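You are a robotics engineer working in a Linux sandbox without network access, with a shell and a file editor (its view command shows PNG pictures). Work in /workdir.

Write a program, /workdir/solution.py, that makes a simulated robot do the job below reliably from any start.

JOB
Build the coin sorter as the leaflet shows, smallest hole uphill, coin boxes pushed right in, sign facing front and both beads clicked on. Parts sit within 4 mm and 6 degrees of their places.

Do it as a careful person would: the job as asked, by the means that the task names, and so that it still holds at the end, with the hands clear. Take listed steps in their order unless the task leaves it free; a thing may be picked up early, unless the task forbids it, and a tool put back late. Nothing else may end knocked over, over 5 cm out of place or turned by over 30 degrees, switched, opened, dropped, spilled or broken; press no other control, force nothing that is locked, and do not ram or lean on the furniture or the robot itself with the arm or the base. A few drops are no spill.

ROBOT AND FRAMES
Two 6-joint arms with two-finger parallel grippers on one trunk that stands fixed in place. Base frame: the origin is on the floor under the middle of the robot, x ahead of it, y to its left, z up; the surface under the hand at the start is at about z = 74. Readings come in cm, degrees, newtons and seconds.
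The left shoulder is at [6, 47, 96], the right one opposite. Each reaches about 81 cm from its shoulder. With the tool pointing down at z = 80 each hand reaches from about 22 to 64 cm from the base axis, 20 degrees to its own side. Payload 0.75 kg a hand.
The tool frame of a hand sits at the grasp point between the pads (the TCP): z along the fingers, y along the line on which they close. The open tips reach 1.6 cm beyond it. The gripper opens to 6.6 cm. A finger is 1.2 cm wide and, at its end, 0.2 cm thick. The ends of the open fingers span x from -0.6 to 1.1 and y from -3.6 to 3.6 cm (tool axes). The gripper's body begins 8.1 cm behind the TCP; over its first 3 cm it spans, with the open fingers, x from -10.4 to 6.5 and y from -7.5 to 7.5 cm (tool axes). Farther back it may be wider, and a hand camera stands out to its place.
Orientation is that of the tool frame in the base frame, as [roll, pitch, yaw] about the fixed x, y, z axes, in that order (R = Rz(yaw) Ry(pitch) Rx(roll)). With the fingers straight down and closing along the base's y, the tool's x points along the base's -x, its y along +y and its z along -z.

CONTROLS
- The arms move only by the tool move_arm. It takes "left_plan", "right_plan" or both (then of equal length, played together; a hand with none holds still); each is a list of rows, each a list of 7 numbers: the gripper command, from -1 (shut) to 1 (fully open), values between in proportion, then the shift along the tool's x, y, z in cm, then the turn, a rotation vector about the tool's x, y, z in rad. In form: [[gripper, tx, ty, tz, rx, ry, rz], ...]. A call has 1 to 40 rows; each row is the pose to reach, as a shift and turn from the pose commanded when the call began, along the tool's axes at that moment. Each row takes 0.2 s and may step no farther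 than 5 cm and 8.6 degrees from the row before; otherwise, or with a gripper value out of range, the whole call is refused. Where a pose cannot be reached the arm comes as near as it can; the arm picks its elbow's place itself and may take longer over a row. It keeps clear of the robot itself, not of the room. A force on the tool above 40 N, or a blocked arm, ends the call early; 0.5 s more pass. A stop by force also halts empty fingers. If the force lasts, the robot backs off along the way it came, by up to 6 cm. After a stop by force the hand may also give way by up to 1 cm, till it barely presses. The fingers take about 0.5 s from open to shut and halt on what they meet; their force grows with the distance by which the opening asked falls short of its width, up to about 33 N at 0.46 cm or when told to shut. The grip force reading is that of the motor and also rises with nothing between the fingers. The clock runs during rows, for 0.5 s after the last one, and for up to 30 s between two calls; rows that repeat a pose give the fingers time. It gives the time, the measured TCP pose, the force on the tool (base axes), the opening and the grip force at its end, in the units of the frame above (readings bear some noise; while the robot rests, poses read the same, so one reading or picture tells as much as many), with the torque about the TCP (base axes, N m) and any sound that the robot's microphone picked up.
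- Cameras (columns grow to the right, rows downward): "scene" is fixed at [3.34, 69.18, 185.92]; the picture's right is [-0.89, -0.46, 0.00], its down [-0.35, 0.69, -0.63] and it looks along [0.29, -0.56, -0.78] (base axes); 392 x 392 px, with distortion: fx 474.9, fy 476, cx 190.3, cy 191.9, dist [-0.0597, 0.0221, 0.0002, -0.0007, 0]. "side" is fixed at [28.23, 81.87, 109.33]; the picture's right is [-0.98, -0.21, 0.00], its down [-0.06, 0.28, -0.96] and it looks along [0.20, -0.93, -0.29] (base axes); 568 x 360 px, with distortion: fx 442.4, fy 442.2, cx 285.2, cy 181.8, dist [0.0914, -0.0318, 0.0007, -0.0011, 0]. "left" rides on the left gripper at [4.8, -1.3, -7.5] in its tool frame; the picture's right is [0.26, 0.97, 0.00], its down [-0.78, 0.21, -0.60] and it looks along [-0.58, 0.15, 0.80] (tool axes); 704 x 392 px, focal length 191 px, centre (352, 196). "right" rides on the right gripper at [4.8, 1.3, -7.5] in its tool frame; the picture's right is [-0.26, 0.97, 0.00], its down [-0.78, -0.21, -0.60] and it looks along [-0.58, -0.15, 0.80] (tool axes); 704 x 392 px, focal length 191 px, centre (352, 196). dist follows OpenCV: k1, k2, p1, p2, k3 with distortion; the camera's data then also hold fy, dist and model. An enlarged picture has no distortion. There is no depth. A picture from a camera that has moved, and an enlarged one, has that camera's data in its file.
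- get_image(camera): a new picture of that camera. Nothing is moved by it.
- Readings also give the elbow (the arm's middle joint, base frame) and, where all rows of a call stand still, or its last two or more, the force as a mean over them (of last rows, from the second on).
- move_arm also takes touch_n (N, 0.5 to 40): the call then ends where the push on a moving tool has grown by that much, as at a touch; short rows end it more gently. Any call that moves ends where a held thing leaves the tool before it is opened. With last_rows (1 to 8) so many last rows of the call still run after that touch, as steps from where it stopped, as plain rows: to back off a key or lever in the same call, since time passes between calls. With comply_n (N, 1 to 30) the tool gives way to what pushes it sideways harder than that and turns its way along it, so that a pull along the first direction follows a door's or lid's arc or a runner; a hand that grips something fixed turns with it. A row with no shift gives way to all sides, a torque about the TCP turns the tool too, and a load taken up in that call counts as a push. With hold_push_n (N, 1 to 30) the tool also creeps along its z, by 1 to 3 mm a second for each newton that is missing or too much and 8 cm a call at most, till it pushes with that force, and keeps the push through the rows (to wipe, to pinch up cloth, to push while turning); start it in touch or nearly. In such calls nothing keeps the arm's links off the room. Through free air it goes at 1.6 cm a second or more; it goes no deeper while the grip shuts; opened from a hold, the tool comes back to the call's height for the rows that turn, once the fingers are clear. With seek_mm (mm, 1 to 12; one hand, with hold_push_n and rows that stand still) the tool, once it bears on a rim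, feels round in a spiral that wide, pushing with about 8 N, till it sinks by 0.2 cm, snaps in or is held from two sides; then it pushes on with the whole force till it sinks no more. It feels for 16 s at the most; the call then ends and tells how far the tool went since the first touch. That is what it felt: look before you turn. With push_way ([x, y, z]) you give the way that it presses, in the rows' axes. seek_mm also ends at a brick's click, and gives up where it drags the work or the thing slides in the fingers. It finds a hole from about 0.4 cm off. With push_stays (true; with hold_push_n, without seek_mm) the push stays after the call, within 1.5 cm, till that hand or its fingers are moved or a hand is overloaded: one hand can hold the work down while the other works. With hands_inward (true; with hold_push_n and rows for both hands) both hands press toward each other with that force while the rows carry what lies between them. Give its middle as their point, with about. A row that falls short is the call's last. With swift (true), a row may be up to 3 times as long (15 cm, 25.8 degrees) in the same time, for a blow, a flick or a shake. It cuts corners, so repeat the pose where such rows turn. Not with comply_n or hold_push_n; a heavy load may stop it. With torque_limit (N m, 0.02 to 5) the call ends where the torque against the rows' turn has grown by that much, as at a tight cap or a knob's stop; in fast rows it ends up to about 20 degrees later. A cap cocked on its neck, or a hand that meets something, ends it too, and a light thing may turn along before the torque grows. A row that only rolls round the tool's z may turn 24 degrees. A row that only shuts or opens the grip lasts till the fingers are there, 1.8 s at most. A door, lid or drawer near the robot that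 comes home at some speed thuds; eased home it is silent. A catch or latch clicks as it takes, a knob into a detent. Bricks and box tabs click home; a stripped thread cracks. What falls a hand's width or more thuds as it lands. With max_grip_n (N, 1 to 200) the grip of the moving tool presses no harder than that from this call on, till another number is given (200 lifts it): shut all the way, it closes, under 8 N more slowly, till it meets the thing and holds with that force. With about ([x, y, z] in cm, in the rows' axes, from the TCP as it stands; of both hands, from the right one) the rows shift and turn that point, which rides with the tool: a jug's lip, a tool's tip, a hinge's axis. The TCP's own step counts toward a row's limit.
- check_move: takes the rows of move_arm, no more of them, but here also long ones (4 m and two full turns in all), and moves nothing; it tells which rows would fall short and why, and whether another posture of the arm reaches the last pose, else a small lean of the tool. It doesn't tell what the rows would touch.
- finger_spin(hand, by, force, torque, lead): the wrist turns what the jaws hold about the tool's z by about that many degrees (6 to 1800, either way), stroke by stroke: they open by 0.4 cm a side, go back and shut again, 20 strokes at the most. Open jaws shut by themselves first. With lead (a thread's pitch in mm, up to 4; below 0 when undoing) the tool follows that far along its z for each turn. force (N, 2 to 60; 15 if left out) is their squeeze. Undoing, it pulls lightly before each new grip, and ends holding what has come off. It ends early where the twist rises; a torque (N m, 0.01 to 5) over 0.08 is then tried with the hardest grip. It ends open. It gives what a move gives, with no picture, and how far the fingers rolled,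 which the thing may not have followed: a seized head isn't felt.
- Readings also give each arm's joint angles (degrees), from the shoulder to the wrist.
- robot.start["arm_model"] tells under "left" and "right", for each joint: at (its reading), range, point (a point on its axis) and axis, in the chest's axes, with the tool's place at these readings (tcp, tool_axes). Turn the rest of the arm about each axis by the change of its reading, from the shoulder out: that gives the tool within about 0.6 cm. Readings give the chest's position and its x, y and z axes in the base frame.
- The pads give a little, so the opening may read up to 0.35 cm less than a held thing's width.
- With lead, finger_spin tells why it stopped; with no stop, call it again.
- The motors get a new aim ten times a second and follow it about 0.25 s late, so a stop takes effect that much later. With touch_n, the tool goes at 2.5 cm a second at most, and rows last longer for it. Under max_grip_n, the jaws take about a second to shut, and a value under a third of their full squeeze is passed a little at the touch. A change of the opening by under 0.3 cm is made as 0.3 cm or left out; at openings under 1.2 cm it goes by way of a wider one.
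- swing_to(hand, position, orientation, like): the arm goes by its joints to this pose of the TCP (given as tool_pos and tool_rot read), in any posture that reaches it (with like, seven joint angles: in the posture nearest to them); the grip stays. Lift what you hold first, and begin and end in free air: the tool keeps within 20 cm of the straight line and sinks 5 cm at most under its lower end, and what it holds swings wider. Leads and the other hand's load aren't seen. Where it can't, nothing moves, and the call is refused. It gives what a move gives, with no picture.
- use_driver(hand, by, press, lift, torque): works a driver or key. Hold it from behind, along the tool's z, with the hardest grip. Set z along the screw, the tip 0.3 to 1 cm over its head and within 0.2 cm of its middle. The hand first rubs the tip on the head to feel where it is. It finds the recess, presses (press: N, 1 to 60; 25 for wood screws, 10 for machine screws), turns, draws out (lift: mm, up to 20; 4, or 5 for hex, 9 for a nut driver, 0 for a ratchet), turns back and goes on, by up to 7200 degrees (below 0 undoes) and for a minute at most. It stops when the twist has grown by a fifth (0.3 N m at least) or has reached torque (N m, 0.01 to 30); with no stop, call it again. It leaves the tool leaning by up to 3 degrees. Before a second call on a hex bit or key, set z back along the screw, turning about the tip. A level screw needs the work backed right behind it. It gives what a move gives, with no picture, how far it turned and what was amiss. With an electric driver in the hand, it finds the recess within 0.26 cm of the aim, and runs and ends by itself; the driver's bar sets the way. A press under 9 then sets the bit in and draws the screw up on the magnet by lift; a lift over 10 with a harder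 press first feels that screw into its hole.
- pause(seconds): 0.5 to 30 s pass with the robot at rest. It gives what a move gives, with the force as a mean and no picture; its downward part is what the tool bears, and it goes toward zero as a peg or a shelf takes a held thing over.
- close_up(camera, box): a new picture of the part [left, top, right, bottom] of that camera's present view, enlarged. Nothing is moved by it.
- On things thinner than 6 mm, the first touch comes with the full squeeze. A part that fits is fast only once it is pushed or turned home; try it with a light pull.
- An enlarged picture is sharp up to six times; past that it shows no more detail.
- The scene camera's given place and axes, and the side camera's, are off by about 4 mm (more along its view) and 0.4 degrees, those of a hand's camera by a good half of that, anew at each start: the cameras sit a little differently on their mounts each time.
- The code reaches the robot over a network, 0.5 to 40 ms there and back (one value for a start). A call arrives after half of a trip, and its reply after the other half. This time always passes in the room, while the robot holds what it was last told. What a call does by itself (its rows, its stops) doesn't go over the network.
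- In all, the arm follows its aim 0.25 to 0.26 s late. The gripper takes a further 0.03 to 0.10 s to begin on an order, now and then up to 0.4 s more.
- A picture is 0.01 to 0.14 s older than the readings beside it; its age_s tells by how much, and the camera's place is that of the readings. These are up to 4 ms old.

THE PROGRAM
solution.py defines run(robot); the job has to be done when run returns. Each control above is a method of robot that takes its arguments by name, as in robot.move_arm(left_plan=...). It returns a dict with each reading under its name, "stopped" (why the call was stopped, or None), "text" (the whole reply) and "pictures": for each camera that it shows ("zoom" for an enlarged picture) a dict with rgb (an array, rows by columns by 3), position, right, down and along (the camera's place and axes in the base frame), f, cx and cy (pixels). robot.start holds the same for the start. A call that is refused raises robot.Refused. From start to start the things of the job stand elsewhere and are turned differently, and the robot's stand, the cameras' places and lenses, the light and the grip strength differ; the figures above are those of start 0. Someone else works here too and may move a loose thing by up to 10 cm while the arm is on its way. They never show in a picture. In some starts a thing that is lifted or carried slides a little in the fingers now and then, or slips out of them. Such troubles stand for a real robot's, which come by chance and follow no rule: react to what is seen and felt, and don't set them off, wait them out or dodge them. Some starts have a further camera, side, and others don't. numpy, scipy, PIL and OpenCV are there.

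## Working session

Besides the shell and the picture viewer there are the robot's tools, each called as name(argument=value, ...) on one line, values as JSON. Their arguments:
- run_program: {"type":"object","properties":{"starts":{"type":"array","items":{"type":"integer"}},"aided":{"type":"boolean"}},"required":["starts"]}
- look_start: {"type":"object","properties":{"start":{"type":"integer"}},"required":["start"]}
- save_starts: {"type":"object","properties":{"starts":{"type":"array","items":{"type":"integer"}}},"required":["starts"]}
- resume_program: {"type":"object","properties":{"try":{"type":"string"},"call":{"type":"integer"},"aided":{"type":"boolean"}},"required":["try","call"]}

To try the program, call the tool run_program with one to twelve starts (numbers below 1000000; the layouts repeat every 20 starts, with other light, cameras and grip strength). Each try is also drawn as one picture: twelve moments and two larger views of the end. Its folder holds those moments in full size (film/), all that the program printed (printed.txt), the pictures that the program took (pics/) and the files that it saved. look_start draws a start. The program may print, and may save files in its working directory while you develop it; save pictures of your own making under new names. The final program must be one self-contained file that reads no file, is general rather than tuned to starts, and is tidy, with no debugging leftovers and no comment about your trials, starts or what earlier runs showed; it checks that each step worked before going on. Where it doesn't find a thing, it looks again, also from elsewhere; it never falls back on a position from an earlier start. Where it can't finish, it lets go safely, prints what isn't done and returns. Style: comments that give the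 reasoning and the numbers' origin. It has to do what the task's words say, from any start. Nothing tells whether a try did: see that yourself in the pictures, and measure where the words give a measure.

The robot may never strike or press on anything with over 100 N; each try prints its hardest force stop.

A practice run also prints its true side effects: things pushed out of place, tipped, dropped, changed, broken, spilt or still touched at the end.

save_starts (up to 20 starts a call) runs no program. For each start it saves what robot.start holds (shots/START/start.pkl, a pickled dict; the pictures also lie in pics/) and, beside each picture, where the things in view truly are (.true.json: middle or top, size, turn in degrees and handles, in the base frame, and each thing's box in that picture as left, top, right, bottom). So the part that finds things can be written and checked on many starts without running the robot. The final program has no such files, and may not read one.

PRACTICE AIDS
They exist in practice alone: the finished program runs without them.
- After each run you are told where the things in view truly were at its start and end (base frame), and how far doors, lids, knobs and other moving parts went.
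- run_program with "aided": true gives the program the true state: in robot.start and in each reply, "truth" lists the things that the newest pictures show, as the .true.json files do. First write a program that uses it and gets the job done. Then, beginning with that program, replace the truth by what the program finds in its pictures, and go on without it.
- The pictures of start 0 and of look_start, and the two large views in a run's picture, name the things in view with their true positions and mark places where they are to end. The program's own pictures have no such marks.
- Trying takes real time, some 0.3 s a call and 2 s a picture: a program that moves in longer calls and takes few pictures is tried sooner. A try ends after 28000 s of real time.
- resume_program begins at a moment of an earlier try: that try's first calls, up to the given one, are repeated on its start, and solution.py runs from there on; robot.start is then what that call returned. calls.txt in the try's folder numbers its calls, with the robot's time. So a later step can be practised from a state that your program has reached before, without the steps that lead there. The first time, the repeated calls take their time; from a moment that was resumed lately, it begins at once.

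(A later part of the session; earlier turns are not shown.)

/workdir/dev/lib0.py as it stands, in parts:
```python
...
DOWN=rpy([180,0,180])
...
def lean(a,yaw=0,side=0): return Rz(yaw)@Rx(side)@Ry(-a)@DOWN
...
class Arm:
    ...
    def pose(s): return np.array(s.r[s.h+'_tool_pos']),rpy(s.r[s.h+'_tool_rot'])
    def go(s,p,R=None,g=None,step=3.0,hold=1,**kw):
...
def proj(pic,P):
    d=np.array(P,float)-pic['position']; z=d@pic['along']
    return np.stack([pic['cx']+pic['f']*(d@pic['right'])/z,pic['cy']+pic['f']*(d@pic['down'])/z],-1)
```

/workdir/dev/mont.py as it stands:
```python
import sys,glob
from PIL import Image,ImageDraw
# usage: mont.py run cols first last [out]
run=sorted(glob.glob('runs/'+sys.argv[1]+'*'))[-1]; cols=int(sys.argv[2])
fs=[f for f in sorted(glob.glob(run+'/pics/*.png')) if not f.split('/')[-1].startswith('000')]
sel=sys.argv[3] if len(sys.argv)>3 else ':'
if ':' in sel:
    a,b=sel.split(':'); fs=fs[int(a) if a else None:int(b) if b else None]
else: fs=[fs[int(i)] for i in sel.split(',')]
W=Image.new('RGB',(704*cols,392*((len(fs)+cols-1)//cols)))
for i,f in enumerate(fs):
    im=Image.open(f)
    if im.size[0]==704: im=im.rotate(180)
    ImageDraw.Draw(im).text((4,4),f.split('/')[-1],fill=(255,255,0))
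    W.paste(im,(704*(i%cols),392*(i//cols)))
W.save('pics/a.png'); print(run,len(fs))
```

View /workdir/pics/a.png

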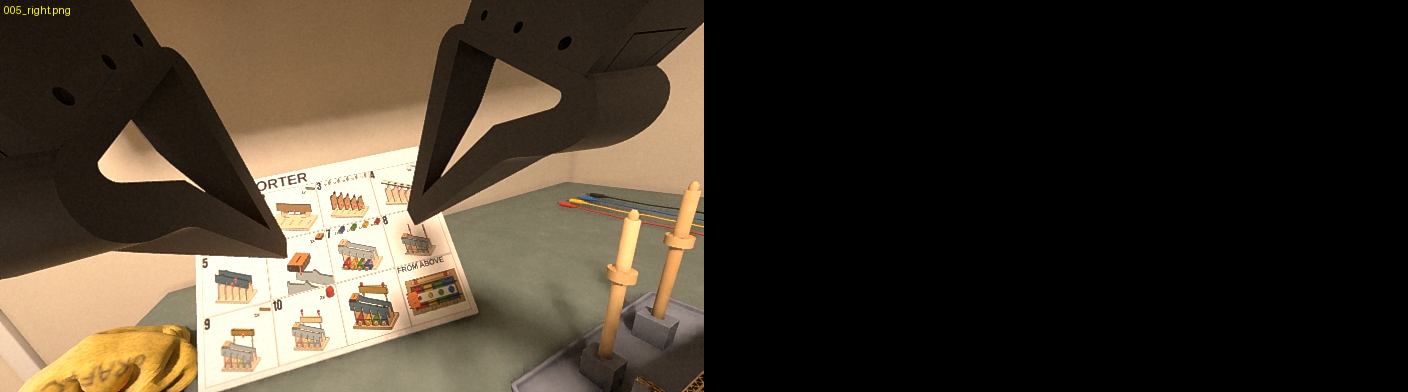

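```bash
cd /workdir; cat dev/lib0.py > solution.py; cat >> solution.py <<'E'
def z(robot,x,y,w=130,cam='right'):
    x=704-x;y=392-y;h=w*392/704
    robot.close_up(camera=cam,box=[int(x-w/2),int(y-h/2),int(x+w/2),int(y+h/2)])
def run(robot):
    L=Arm(robot,'left'); R=Arm(robot,'right')
    L.go([30,25,103],DOWN)
    R.go([40,-20,104],DOWN)
    R.go([57,-8,100],lean(38))
    for x,y in [(350,203),(360,250),(420,238),(235,285),(305,268),(240,348),(312,330),(375,305),(435,290)]: z(robot,x,y)
    R.go([60,-10,102],lean(68))
    robot.get_image(camera='right')
    for x,y in [(270,300),(340,290),(400,280)]: z(robot,x,y,140)
E
```

```text
(no output)
```

run_program(starts=[0])

```text
start 0: the program ran to its end; ended at 8 s after 17 calls; force stops 0; side effects: none; picture: runs/006_start0/film.png
truly, at the start (base frame, cm): stop wall middle [38.4, -37.7, 77.7], turned -85.0 degrees; upright rib middle [56.0, 18.7, 81.0], turned -90.0 degrees; upright rib middle [56.0, 33.7, 80.5], turned -90.0 degrees; upright rib middle [56.0, 13.7, 80.1], turned -90.0 degrees; upright rib middle [56.0, 23.7, 79.6], turned -90.0 degrees; upright rib middle [56.0, 28.7, 79.6], turned -90.0 degrees; holed ramp middle [32.9, -38.2, 75.6], turned -85.0 degrees; side rail middle [53.7, -36.2, 80.0], turned -85.0 degrees; side rail middle [48.9, -36.7, 80.0], turned -85.0 degrees; coin slot block middle [33.2, 29.7, 75.6], turned 0.0 degrees; coin box middle [43.7, 20.3, 76.1], turned -90.0 degrees; coin box middle [43.7, 33.9, 76.1], turned -90.0 degrees; coin box middle [43.7, 13.5, 76.1], turned -90.0 degrees; coin box middle [43.7, 27.1, 76.1], turned -90.0 degrees; sign post middle [58.3, -30.8, 84.1], turned -85.0 degrees; sign post middle [59.3, -40.8, 84.1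], turned -85.0 degrees
truly, at the end (base frame, cm): stop wall middle [38.4, -37.7, 77.7], turned -85.0 degrees; upright rib middle [56.0, 18.7, 81.0], turned -90.0 degrees; upright rib middle [56.0, 33.7, 80.5], turned -90.0 degrees; upright rib middle [56.0, 13.7, 80.1], turned -90.0 degrees; upright rib middle [56.0, 23.7, 79.6], turned -90.0 degrees; upright rib middle [56.0, 28.7, 79.6], turned -90.0 degrees; holed ramp middle [32.9, -38.2, 75.6], turned -85.0 degrees; side rail middle [53.7, -36.2, 80.0], turned -85.0 degrees; side rail middle [48.9, -36.7, 80.0], turned -85.0 degrees; coin slot block middle [33.2, 29.7, 75.6], turned 0.0 degrees; coin box middle [43.7, 20.3, 76.1], turned -90.0 degrees; coin box middle [43.7, 33.9, 76.1], turned -90.0 degrees; coin box middle [43.7, 13.5, 76.1], turned -90.0 degrees; coin box middle [43.7, 27.1, 76.1], turned -90.0 degrees; sign post middle [58.3, -30.8, 84.1], turned -85.0 degrees; sign post middle [59.3, -40.8, 84.1], turned -85.0 degrees
left cmd [ 30.  25. 103.] reach 42.3 err [ 0.05 -0.3  -0.27] [-0.1  0.2  0.1] F [7.2, -8.0, 1.5] q [42.7, -5.5, 0.0, 102.6, 0.3, 83.0, 42.7] w 6.61 None
right cmd [ 40. -20. 104.] reach 51.7 err [ 0.01 -0.05  0.28] [-0.  -0.2  0. ] F [-9.4, -7.5, -5.8] q [38.5, 14.6, 0.0, 74.0, -0.1, 91.3, 38.4] w 6.61 None
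right cmd [ 57.  -8. 100.] reach 58.4 err [-0.02 -0.24  0.01] [-0.48  0.4  -0.07] F [-13.8, -13.3, -3.3] q [45.1, 43.7, 0.0, 41.8, -27.9, 68.8, 49.2] w 6.61 None
right cmd [ 60. -10. 102.] reach 53.0 err [ 0.32  0.01 -1.99] [-1.43  1.46 -0.42] F [12.8, 12.2, -1.5] q [46.0, 37.5, 0.0, 68.4, -72.4, 44.7, 87.5] w 6.61 None
```

```bash
cd /workdir; python3 dev/mont.py 006 3 0:12
```

```text
runs/006_start0 12
```

View /workdir/pics/a.png

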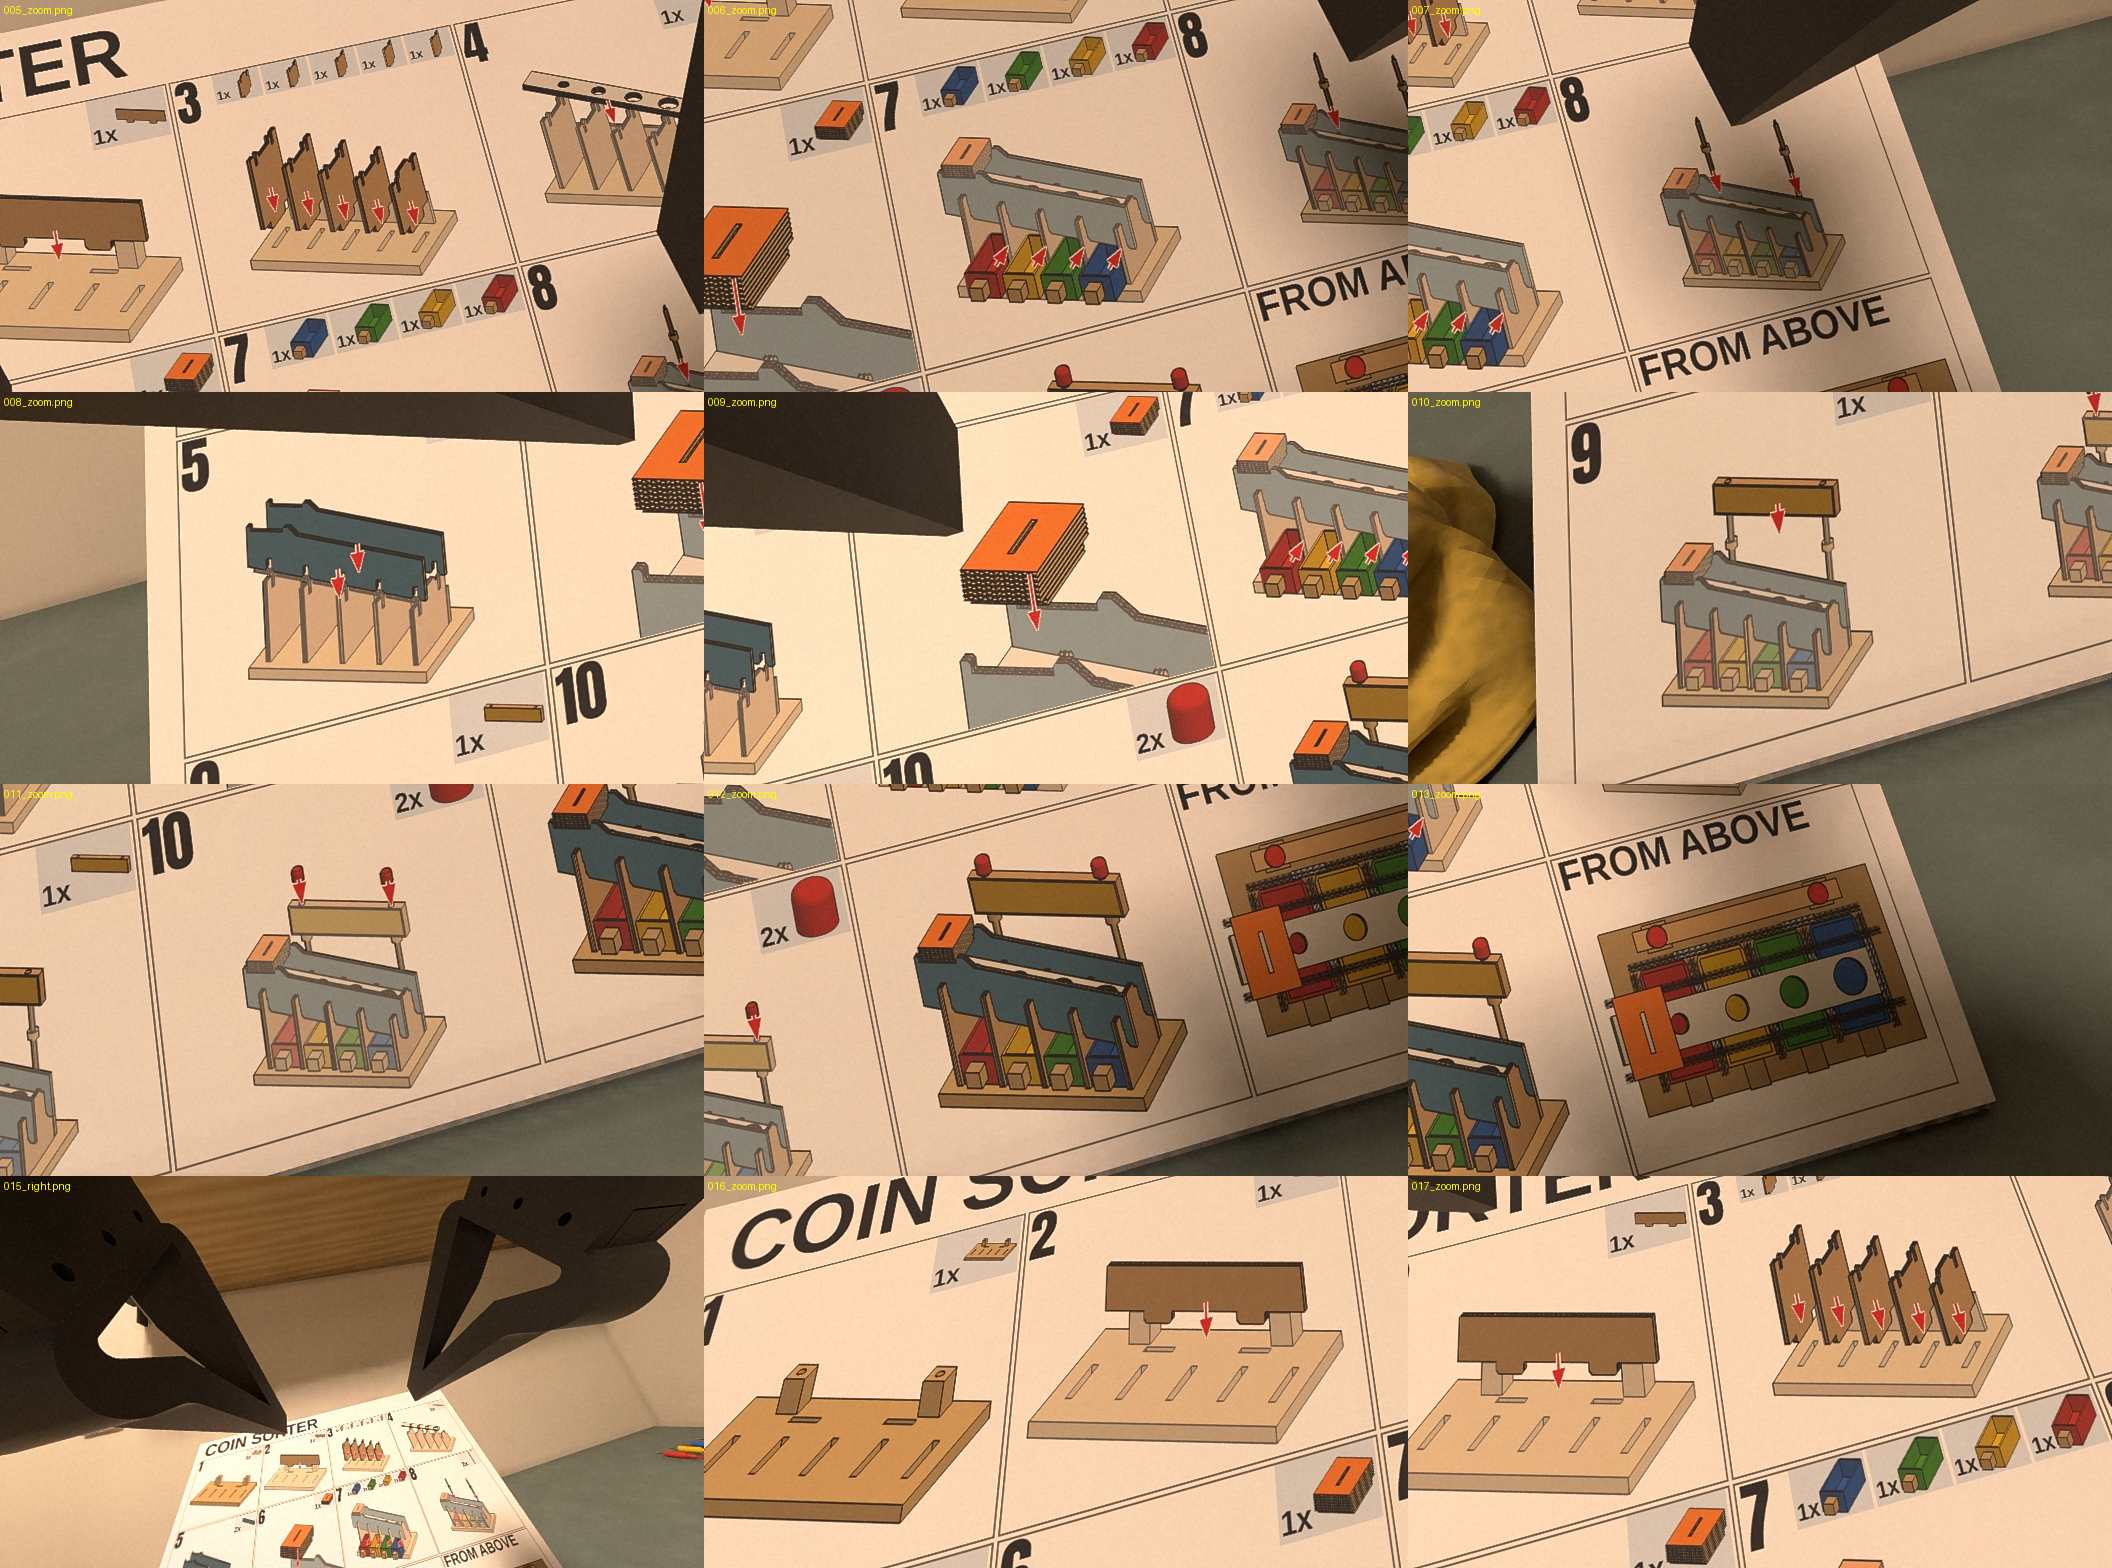

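```bash
cd /workdir; cat >> dev/lib0.py <<'E'
def zoom(robot,A,P,rad):
    """zoom of arm A's camera on point P with half-height rad cm"""
    p,R=A.pose(); s=-1 if A.h=='left' else 1
    c=dict(position=p+R@np.array([4.8,1.3*s,-7.5]),right=R@np.array([-0.26*s,0.966,0]),down=R@np.array([-0.776,-0.208*s,-0.595]),along=R@np.array([-0.575,-0.154*s,0.804]),f=190.9,cx=352,cy=196)
    u=proj(c,P); h=190.9*rad/((np.array(P)-c['position'])@c['along']); h=min(max(h,33),195); w=h*704/392
    x=np.clip(u[0],w,704-w); y=np.clip(u[1],h,392-h)
    return robot.close_up(camera=A.h,box=[int(x-w),int(y-h),int(x+w),int(y+h)])
def view(A,P,dist,R,off=17):
    s=-1 if A.h=='left' else 1
    d=R@np.array([-np.sin(np.radians(off)),0,np.cos(np.radians(off))])
    A.go(np.array(P)-dist*d-R@np.array([4.8,1.3*s,-7.5]),R)
E
cat dev/lib0.py > solution.py; cat >> solution.py <<'E'
def run(robot):
    L=Arm(robot,'left'); R=Arm(robot,'right')
    L.go([35,22,100],DOWN)
    # right tray
    view(R,[33,-38,75.6],22,DOWN); zoom(robot,R,[33,-38,75.6],8)
    view(R,[38.4,-37.7,78],26,lean(45)); zoom(robot,R,[38.4,-37.7,78],8)
    view(R,[43.5,-37,77],24,lean(20)); zoom(robot,R,[43.5,-37,77],8)
    view(R,[49,-36.7,80],26,lean(40)); zoom(robot,R,[49,-36.7,80],8.5)
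    view(R,[52,-36.7,82],22,lean(-10)); zoom(robot,R,[52,-36.7,82],9)
    view(R,[58.5,-36,86],26,lean(40)); zoom(robot,R,[58.5,-36,86],10); zoom(robot,R,[58.3,-30.8,91],4)
    R.go([45,-25,100],lean(20))
    view(R,[49,-6,75],26,lean(20)); zoom(robot,R,[49,-6,75],9)
    view(R,[49,-6,75],24,lean(0,30,20)); zoom(robot,R,[49,-6,75],12)
    R.go([35,-25,100],DOWN)
    view(L,[33,24,75],20,DOWN); zoom(robot,L,[33,24,75],7)
    view(L,[33,24,75],20,lean(40)); zoom(robot,L,[33,24,75],7)
    view(L,[43,24,76],24,DOWN); zoom(robot,L,[43,24,76],9)
    view(L,[43,24,76],24,lean(45)); zoom(robot,L,[43,24,76],9)
    view(L,[56,24,84],22,lean(10)); zoom(robot,L,[56,24,84],9)
    L.go([50,45,100],lean(20,-60))
    view(L,[56,30,82],27,lean(35,-80)); zoom(robot,L,[56,30,82],9)
    view(L,[56,28,84],25,lean(30,-50)); zoom(robot,L,[56,26,84],8)
    view(L,[56,22,85],22,lean(15,-80)); zoom(robot,L,[56,22,85],7)
    view(L,[43,34,76],24,lean(45,-80)); zoom(robot,L,[41,32,76],7)
E
```

```text
(no output)
```

run_program(starts=[0])

```text
start 0: the program ran to its end; ended at 43 s after 39 calls; force stops 0; side effects: none; picture: runs/007_start0/film.png
truly, at the start (base frame, cm): stop wall middle [38.4, -37.7, 77.7], turned -85.0 degrees; upright rib middle [56.0, 18.7, 81.0], turned -90.0 degrees; upright rib middle [56.0, 33.7, 80.5], turned -90.0 degrees; upright rib middle [56.0, 13.7, 80.1], turned -90.0 degrees; upright rib middle [56.0, 23.7, 79.6], turned -90.0 degrees; upright rib middle [56.0, 28.7, 79.6], turned -90.0 degrees; holed ramp middle [32.9, -38.2, 75.6], turned -85.0 degrees; side rail middle [53.7, -36.2, 80.0], turned -85.0 degrees; side rail middle [48.9, -36.7, 80.0], turned -85.0 degrees; coin slot block middle [33.2, 29.7, 75.6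], turned 0.0 degrees; coin box middle [43.7, 20.3, 76.1], turned -90.0 degrees; coin box middle [43.7, 33.9, 76.1], turned -90.0 degrees; coin box middle [43.7, 13.5, 76.1], turned -90.0 degrees; coin box middle [43.7, 27.1, 76.1], turned -90.0 degrees; sign post middle [58.3, -30.8, 84.1], turned -85.0 degrees; sign post middle [59.3, -40.8, 84.1], turned -85.0 degrees
truly, at the end (base frame, cm): stop wall middle [38.4, -37.7, 77.7], turned -85.0 degrees; upright rib middle [56.0, 18.7, 81.0], turned -90.0 degrees; upright rib middle [56.0, 33.7, 80.5], turned -90.0 degrees; upright rib middle [56.0, 13.7, 80.1], turned -90.0 degrees; upright rib middle [56.0, 23.7, 79.6], turned -90.0 degrees; upright rib middle [56.0, 28.7, 79.6], turned -90.0 degrees; holed ramp middle [32.9, -38.2, 75.6], turned -85.0 degrees; side rail middle [53.7, -36.2, 80.0], turned -85.0 degrees; side rail middle [48.9, -36.7, 80.0], turned -85.0 degrees; coin slot block middle [33.2, 29.7, 75.6], turned 0.0 degrees; coin box middle [43.7, 20.3, 76.1], turned -90.0 degrees; coin box middle [43.7, 33.9, 76.1], turned -90.0 degrees; coin box middle [43.7, 13.5, 76.1], turned -90.0 degrees; coin box middle [43.7, 27.1, 76.1], turned -90.0 degrees; sign post middle [58.3, -30.8, 84.1], turned -85.0 degrees; sign post middle [59.3, -40.8, 84.1], turned -85.0 degrees
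 -0.1   0.03] F [-15.9, -2.6, -3.5] q [10.2, 32.0, 0.0, 63.5, 2.1, 94.2, 10.0] w 6.61 None
right cmd [ 45.19 -37.3   97.5 ] reach 32.7 err [ 0.09 -0.16 -0.41] [-0.15  0.9  -0.53] F [8.9, 2.9, 1.3] q [20.0, -7.8, 0.0, 125.5, -28.3, 28.0, 41.5] w 6.61 None
right cmd [ 45. -25. 100.] reach 45.1 err [-0.1  -0.33  0.29] [ 0.09 -0.4  -0.27] F [-7.7, -6.7, -3.2] q [34.2, 6.3, 0.0, 95.5, -12.9, 61.7, 38.8] w 6.61 None
right cmd [40.43 -7.3  90.36] reach 50.1 err [-0.07 -0.11  0.27] [-0.19 -0.4  -0.27] F [-6.0, -11.1, -1.4] q [55.4, 29.3, 0.0, 79.9, -19.3, 60.5, 63.6] w 6.61 None
right cmd [ 50.33 -12.74  89.07] reach 56.8 err [-0.14  0.01  0.24] [-0.07 -0.27 -0.  ] F [-17.0, -8.9, -1.5] q [30.8, 45.9, 0.0, 52.7, 20.0, 81.4, -2.3] w 6.61 None
right cmd [ 35. -25. 100.] reach 43.6 err [ 0.32  0.1  -0.48] [-0.3  0.2 -0.1] F [9.9, 5.1, 0.4] q [37.1, 2.9, 0.0, 99.0, -0.1, 78.5, 37.1] w 6.61 None
left cmd [31.95 25.3  86.63] reach 35.5 err [-0.01 -0.33  0.76] [-1.1  -0.7  -0.11] F [0.0, -1.7, 4.4] q [40.1, 6.7, 0.0, 119.5, 0.5, 52.5, 39.6] w 6.61 None
left cmd [24.72 25.3  83.23] reach 22.6 err [ 0.16 -0.37  0.49] [-1.6  -0.42  0.24] F [1.8, -1.4, 4.1] q [74.7, 4.7, 0.0, 147.3, -72.9, 40.5, 138.6] w 6.61 None
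left cmd [40.78 25.3  91.45] reach 43.8 err [-0.18 -0.06  0.43] [-0.9 -0.1 -0.1] F [-9.8, 5.7, -3.1] q [31.8, 14.1, 0.0, 99.1, 0.8, 66.3, 31.3] w 6.61 None
left cmd [30.51 25.3  85.36] reach 24.3 err [ 0.17 -0.37  0.54] [-1.76 -0.33  0.43] F [2.4, -0.5, 4.2] q [64.2, 4.5, 0.0, 143.6, -81.4, 39.8, 135.2] w 6.61 None
left cmd [52.04 25.3  97.05] reach 52.1 err [-0.4   0.14  0.38] [-0.89 -0.3   0.04] F [-12.4, 5.8, -3.6] q [26.8, 23.5, 0.0, 74.2, -4.0, 72.8, 27.7] w 6.61 None
left cmd [ 50.  45. 100.] reach 46.7 err [-0.24  0.11 -0.81] [-1.2   1.26 -0.02] F [-1.2, -1.0, -5.3] q [-6.2, 11.3, 0.0, 90.9, 20.3, 71.9, -71.3] w 6.61 None
left cmd [55.02 43.07 95.23] reach 50.1 err [-0.26 -0.05 -0.02] [-0.83  0.1   0.03] F [-12.2, -3.5, -2.2] q [-9.2, 26.5, 0.0, 80.6, 37.0, 75.9, -99.4] w 6.61 None
left cmd [50.33 36.78 96.95] reach 42.2 err [ 0.02 -0.   -0.87] [-1.07  1.25 -0.05] F [12.7, -1.0, -0.2] q [3.3, 9.1, 0.0, 103.1, 29.3, 51.2, -61.6] w 6.61 None
left cmd [56.4  27.23 97.65] reach 55.7 err [-0.21  0.13  0.22] [-1.22 -0.03  0.55] F [-16.8, 4.9, -5.0] q [16.1, 32.7, 0.0, 59.1, 14.6, 81.2, -64.8] w 6.61 None
left cmd [42.11 46.53 85.36] reach 36.4 err [ 0.37 -0.31  0.23] [-0.79 -0.7  -0.03] F [1.2, 0.3, 2.9] q [-21.5, 21.1, 0.0, 117.1, 51.3, 64.6, -134.4] w 6.61 None
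```

```bash
cd /workdir; cut -c1-150 runs/007*/printed.txt; python3 dev/mont.py 007 3 0:9; cp pics/a.png pics/b.png;  python3 dev/mont.py 007 3 9:18
```

```text
left cmd [ 35.  22. 100.] reach 45.2 err [-0.07 -0.13 -0.46] [ 0.2  1.  -0.1] F [9.0, -8.7, 2.4] q [40.7, 6.2, 0.0, 94.7, 0.5, 80.0, 40.5] w 6.61 None
right cmd [ 31.37 -39.3   89.14] reach 29.6 err [ 0.05  0.19 -0.1 ] [0.  0.8 0. ] F [9.0, 3.8, -0.7] q [17.1, -6.5, 0.0, 132.2, 0.2, 55.2, 16.9] w 6.6
right cmd [ 24.14 -39.    88.3 ] reach 11.0 err [0.24 0.26 0.23] [ 0.84 -0.81 -0.15] F [4.2, 0.1, 2.1] q [63.3, -33.2, 0.0, 170.1, -69.5, 42.8, 117.7]
right cmd [ 36.13 -38.3   90.76] reach 28.3 err [-0.14  0.15  0.12] [ 0.38 -0.7   0.24] F [-8.2, -1.6, -2.5] q [20.7, -11.6, 0.0, 136.1, -11.3, 36.4, 
right cmd [ 35.69 -38.    91.5 ] reach 21.9 err [ 0.14 -0.01 -0.06] [ 0.   0.1 -0.7] F [7.8, 4.5, -0.7] q [28.3, -17.5, 0.0, 148.4, -55.5, 22.2, 76.4]
right cmd [ 52.74 -38.    95.62] reach 54.5 err [-0.17  0.11  0.16] [ 0.39 -0.1   0.03] F [-15.9, -2.6, -3.5] q [10.2, 32.0, 0.0, 63.5, 2.1, 94.2, 10.
right cmd [ 45.19 -37.3   97.5 ] reach 32.7 err [ 0.09 -0.16 -0.41] [-0.15  0.9  -0.53] F [8.9, 2.9, 1.3] q [20.0, -7.8, 0.0, 125.5, -28.3, 28.0, 41.5
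right cmd [ 45. -25. 100.] reach 45.1 err [-0.1  -0.33  0.29] [ 0.09 -0.4  -0.27] F [-7.7, -6.7, -3.2] q [34.2, 6.3, 0.0, 95.5, -12.9, 61.7, 38.8] w 6
right cmd [40.43 -7.3  90.36] reach 50.1 err [-0.07 -0.11  0.27] [-0.19 -0.4  -0.27] F [-6.0, -11.1, -1.4] q [55.4, 29.3, 0.0, 79.9, -19.3, 60.5, 63.6
right cmd [ 50.33 -12.74  89.07] reach 56.8 err [-0.14  0.01  0.24] [-0.07 -0.27 -0.  ] F [-17.0, -8.9, -1.5] q [30.8, 45.9, 0.0, 52.7, 20.0, 81.4, -2
right cmd [ 35. -25. 100.] reach 43.6 err [ 0.32  0.1  -0.48] [-0.3  0.2 -0.1] F [9.9, 5.1, 0.4] q [37.1, 2.9, 0.0, 99.0, -0.1, 78.5, 37.1] w 6.61 Non
left cmd [31.95 25.3  86.63] reach 35.5 err [-0.01 -0.33  0.76] [-1.1  -0.7  -0.11] F [0.0, -1.7, 4.4] q [40.1, 6.7, 0.0, 119.5, 0.5, 52.5, 39.6] w 6.
left cmd [24.72 25.3  83.23] reach 22.6 err [ 0.16 -0.37  0.49] [-1.6  -0.42  0.24] F [1.8, -1.4, 4.1] q [74.7, 4.7, 0.0, 147.3, -72.9, 40.5, 138.6] w
left cmd [40.78 25.3  91.45] reach 43.8 err [-0.18 -0.06  0.43] [-0.9 -0.1 -0.1] F [-9.8, 5.7, -3.1] q [31.8, 14.1, 0.0, 99.1, 0.8, 66.3, 31.3] w 6.61
left cmd [30.51 25.3  85.36] reach 24.3 err [ 0.17 -0.37  0.54] [-1.76 -0.33  0.43] F [2.4, -0.5, 4.2] q [64.2, 4.5, 0.0, 143.6, -81.4, 39.8, 135.2] w
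left cmd [52.04 25.3  97.05] reach 52.1 err [-0.4   0.14  0.38] [-0.89 -0.3   0.04] F [-12.4, 5.8, -3.6] q [26.8, 23.5, 0.0, 74.2, -4.0, 72.8, 27.7] w
left cmd [ 50.  45. 100.] reach 46.7 err [-0.24  0.11 -0.81] [-1.2   1.26 -0.02] F [-1.2, -1.0, -5.3] q [-6.2, 11.3, 0.0, 90.9, 20.3, 71.9, -71.3] w 6
left cmd [55.02 43.07 95.23] reach 50.1 err [-0.26 -0.05 -0.02] [-0.83  0.1   0.03] F [-12.2, -3.5, -2.2] q [-9.2, 26.5, 0.0, 80.6, 37.0, 75.9, -99.4]
left cmd [50.33 36.78 96.95] reach 42.2 err [ 0.02 -0.   -0.87] [-1.07  1.25 -0.05] F [12.7, -1.0, -0.2] q [3.3, 9.1, 0.0, 103.1, 29.3, 51.2, -61.6] w
left cmd [56.4  27.23 97.65] reach 55.7 err [-0.21  0.13  0.22] [-1.22 -0.03  0.55] F [-16.8, 4.9, -5.0] q [16.1, 32.7, 0.0, 59.1, 14.6, 81.2, -64.8] 
left cmd [42.11 46.53 85.36] reach 36.4 err [ 0.37 -0.31  0.23] [-0.79 -0.7  -0.03] F [1.2, 0.3, 2.9] q [-21.5, 21.1, 0.0, 117.1, 51.3, 64.6, -134.4] 
runs/007_start0 9
runs/007_start0 9
```

View /workdir/pics/b.png

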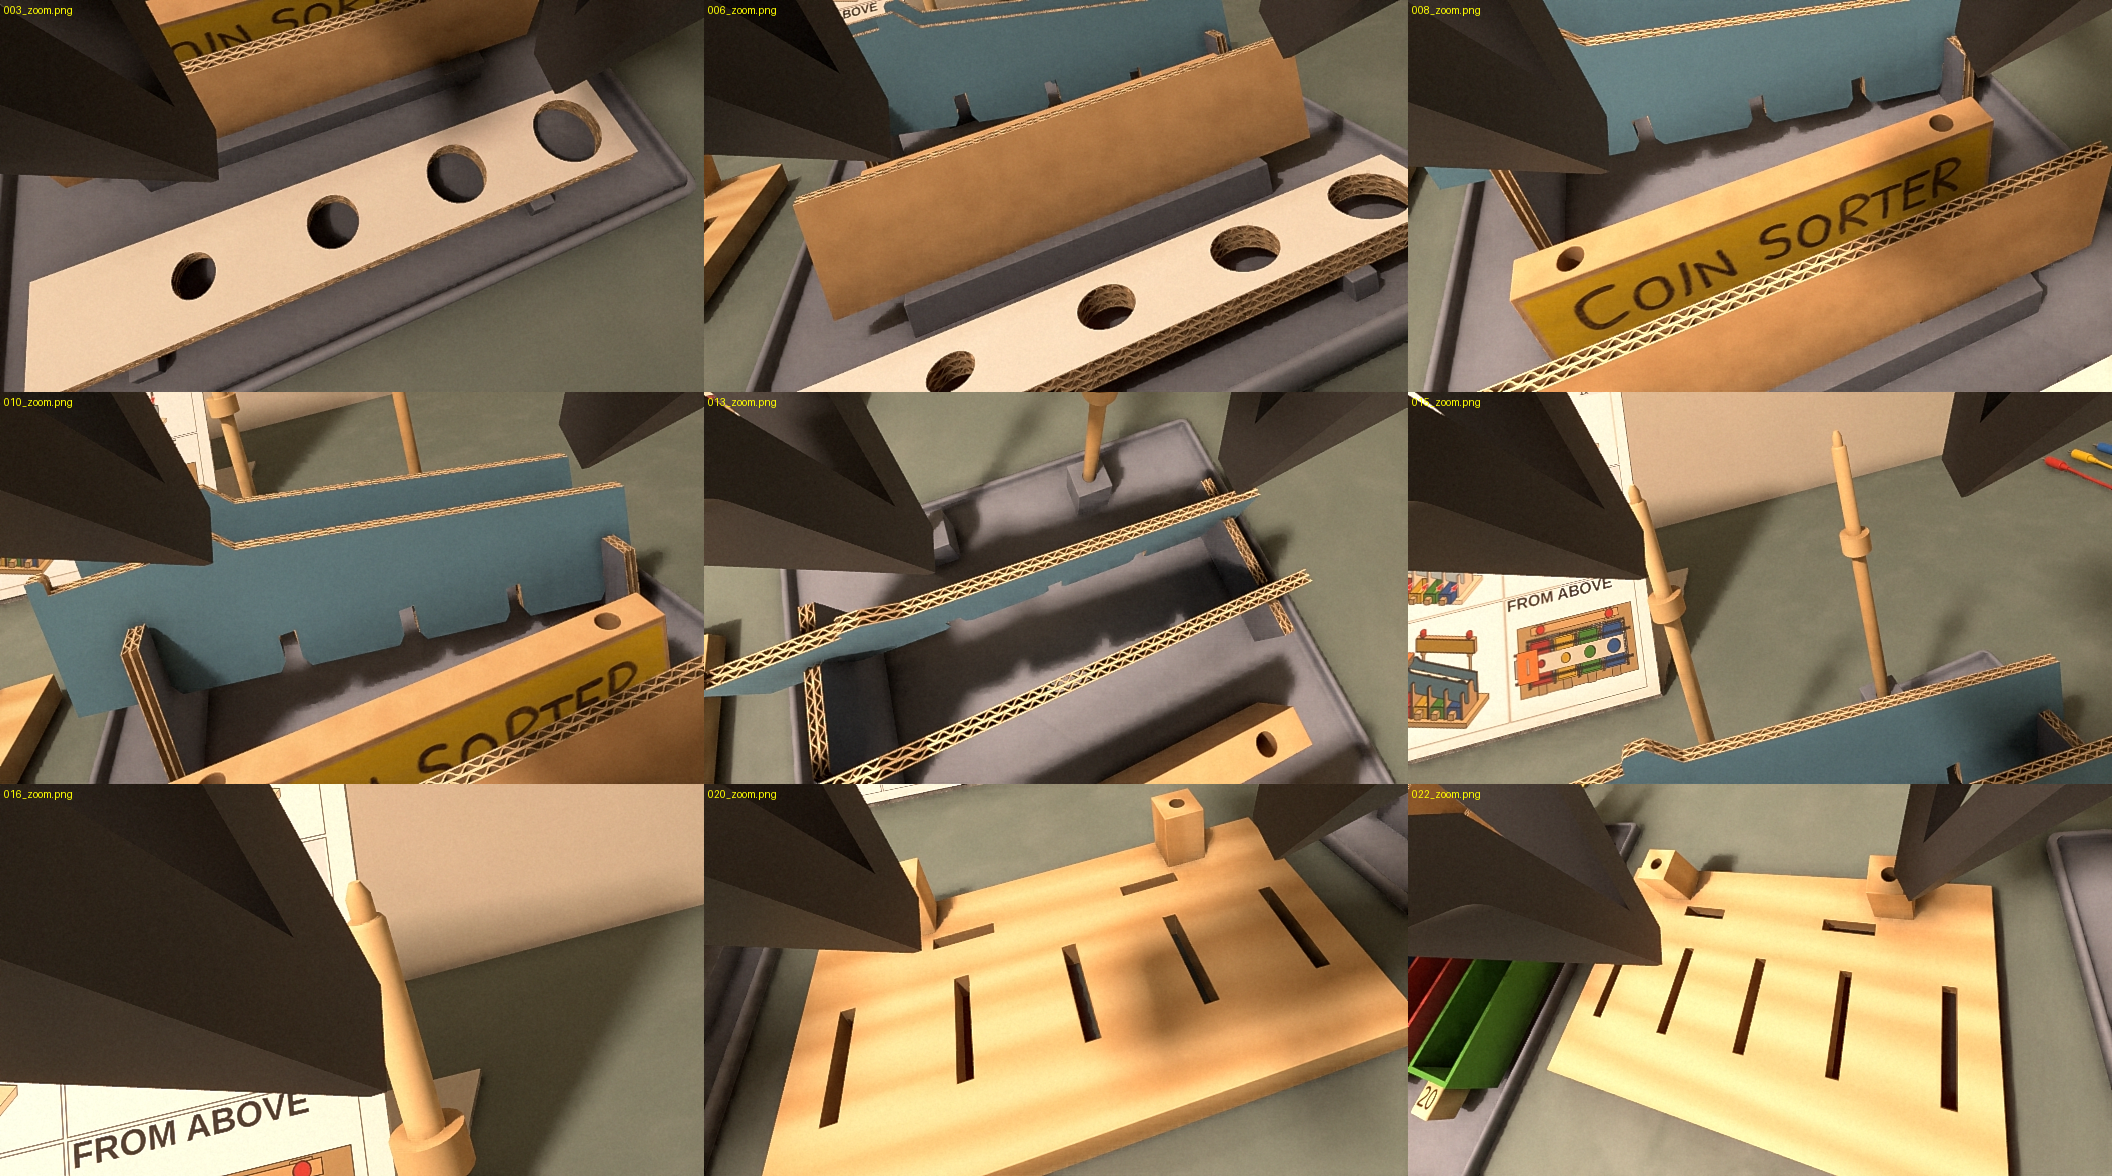

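View /workdir/pics/a.png

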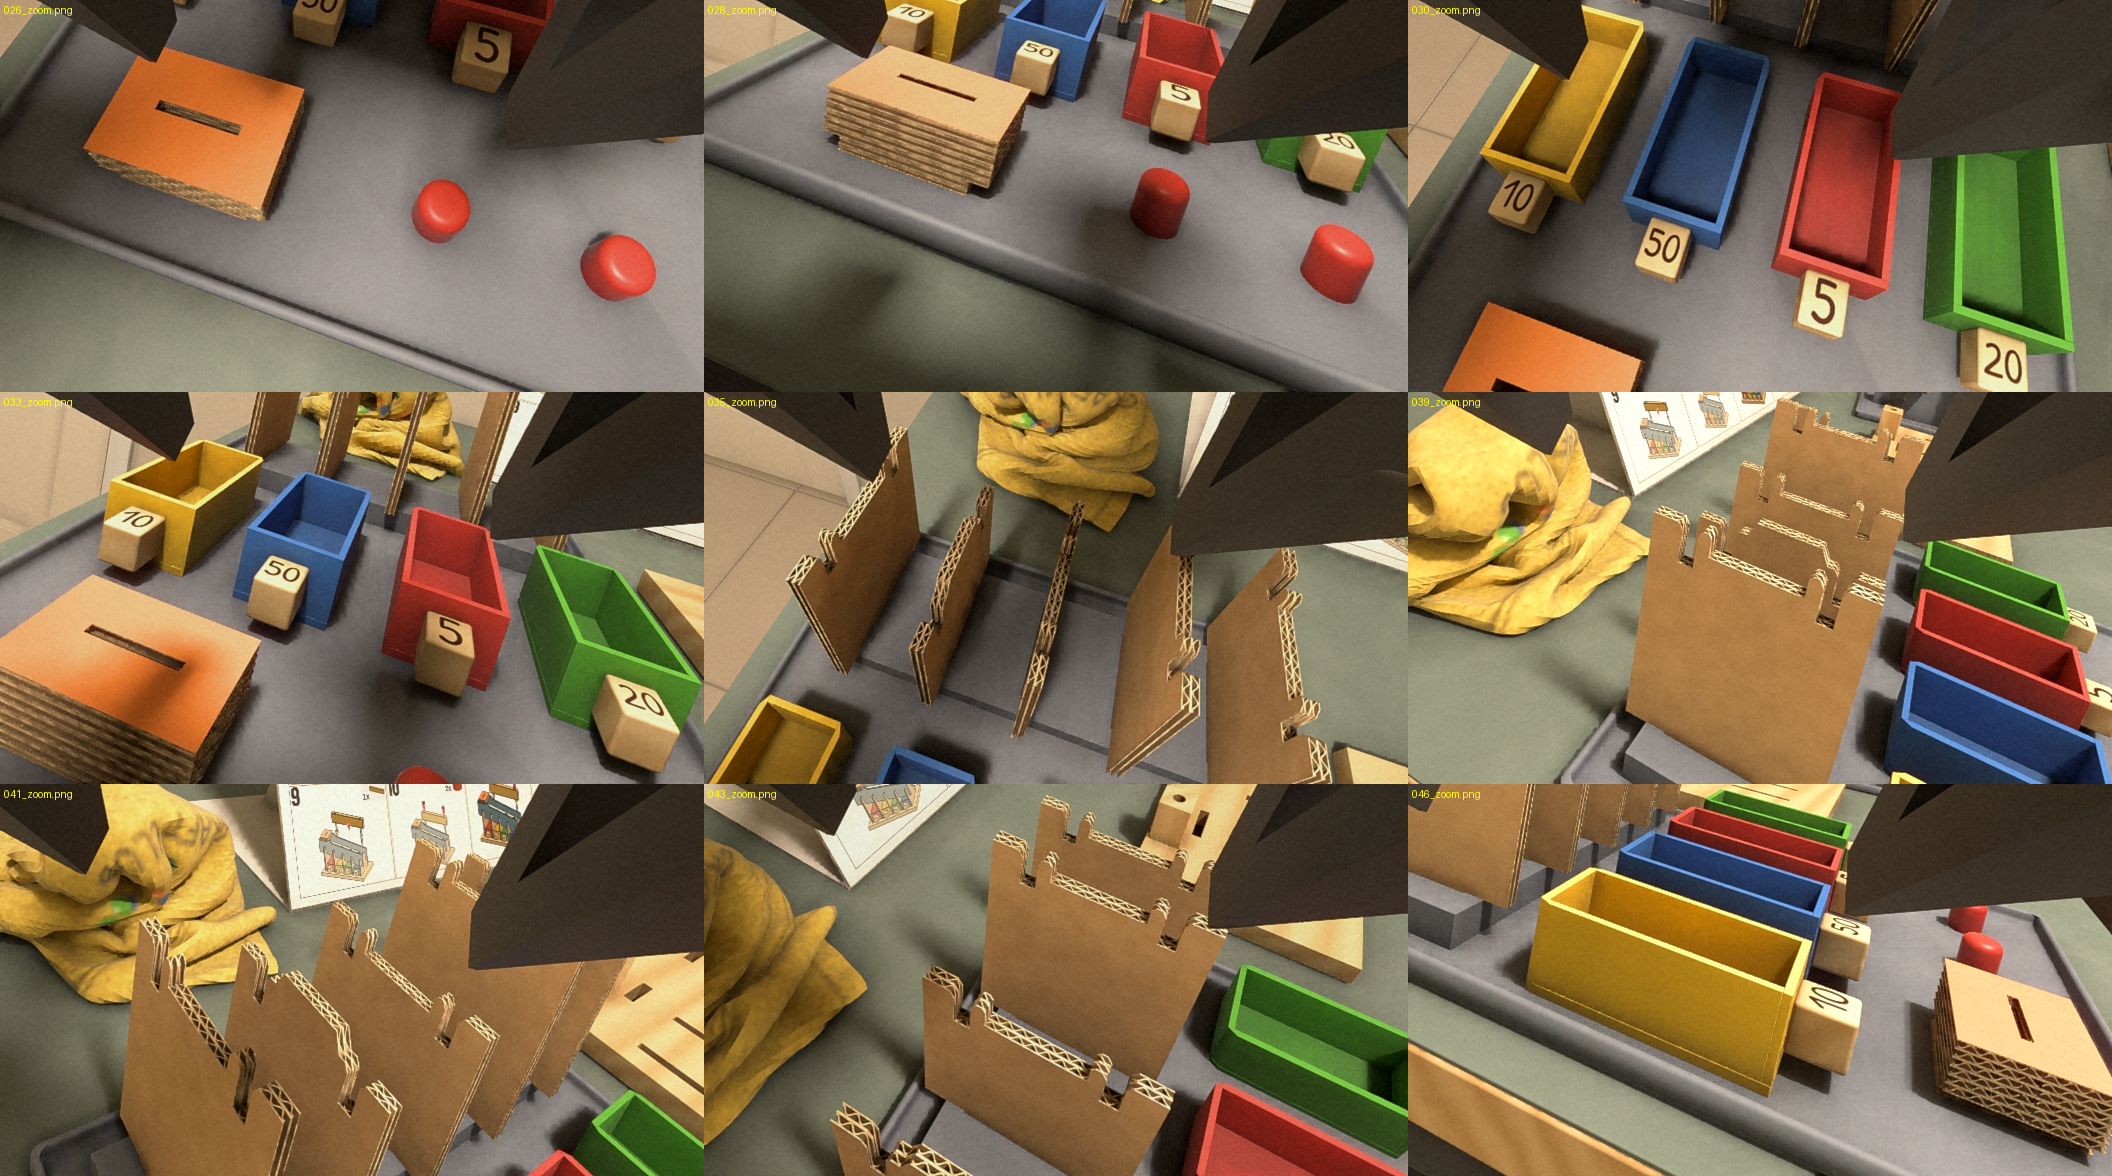

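```bash
cd /workdir
cat > dev/rect.py <<'E'
import pickle,numpy as np,cv2
out=[]
for i in range(20):
    d=pickle.load(open(f'shots/{i}/start.pkl','rb')); p=d['pictures']['scene']
    s=8
    X,Y=np.meshgrid(np.arange(75,30,-1/s),np.arange(15,-30,-1/s),indexing='ij')
    P=np.stack([X,Y,np.full_like(X,75.4)],-1)-p['position']
    z=P@p['along'];x=P@p['right']/z;y=P@p['down']/z; r2=x*x+y*y;k=p['dist'];f=1+k[0]*r2+k[1]*r2*r2
    im=cv2.remap(p['rgb'],(p['cx']+p['f']*x*f).astype('f4'),(p['cy']+p['fy']*y*f).astype('f4'),cv2.INTER_CUBIC)
    for x in range(30,76,10): cv2.line(im,(0,(75-x)*s),(360,(75-x)*s),(0,255,255),1); cv2.putText(im,str(x),(0,(75-x)*s),0,.4,(0,255,255))
    for y in range(-30,16,10): cv2.line(im,((15-y)*s,0),((15-y)*s,360),(0,255,255),1); cv2.putText(im,str(y),((15-y)*s,12),0,.4,(0,255,255))
    cv2.putText(im,str(i),(5,350),0,.8,(255,0,0),2)
    out.append(im)
cv2.imwrite('pics/a.png',np.vstack([np.hstack(out[5*j:5*j+5]) for j in range(4)])[...,::-1])
E
python3 dev/rect.py
```

```text
(no output)
```

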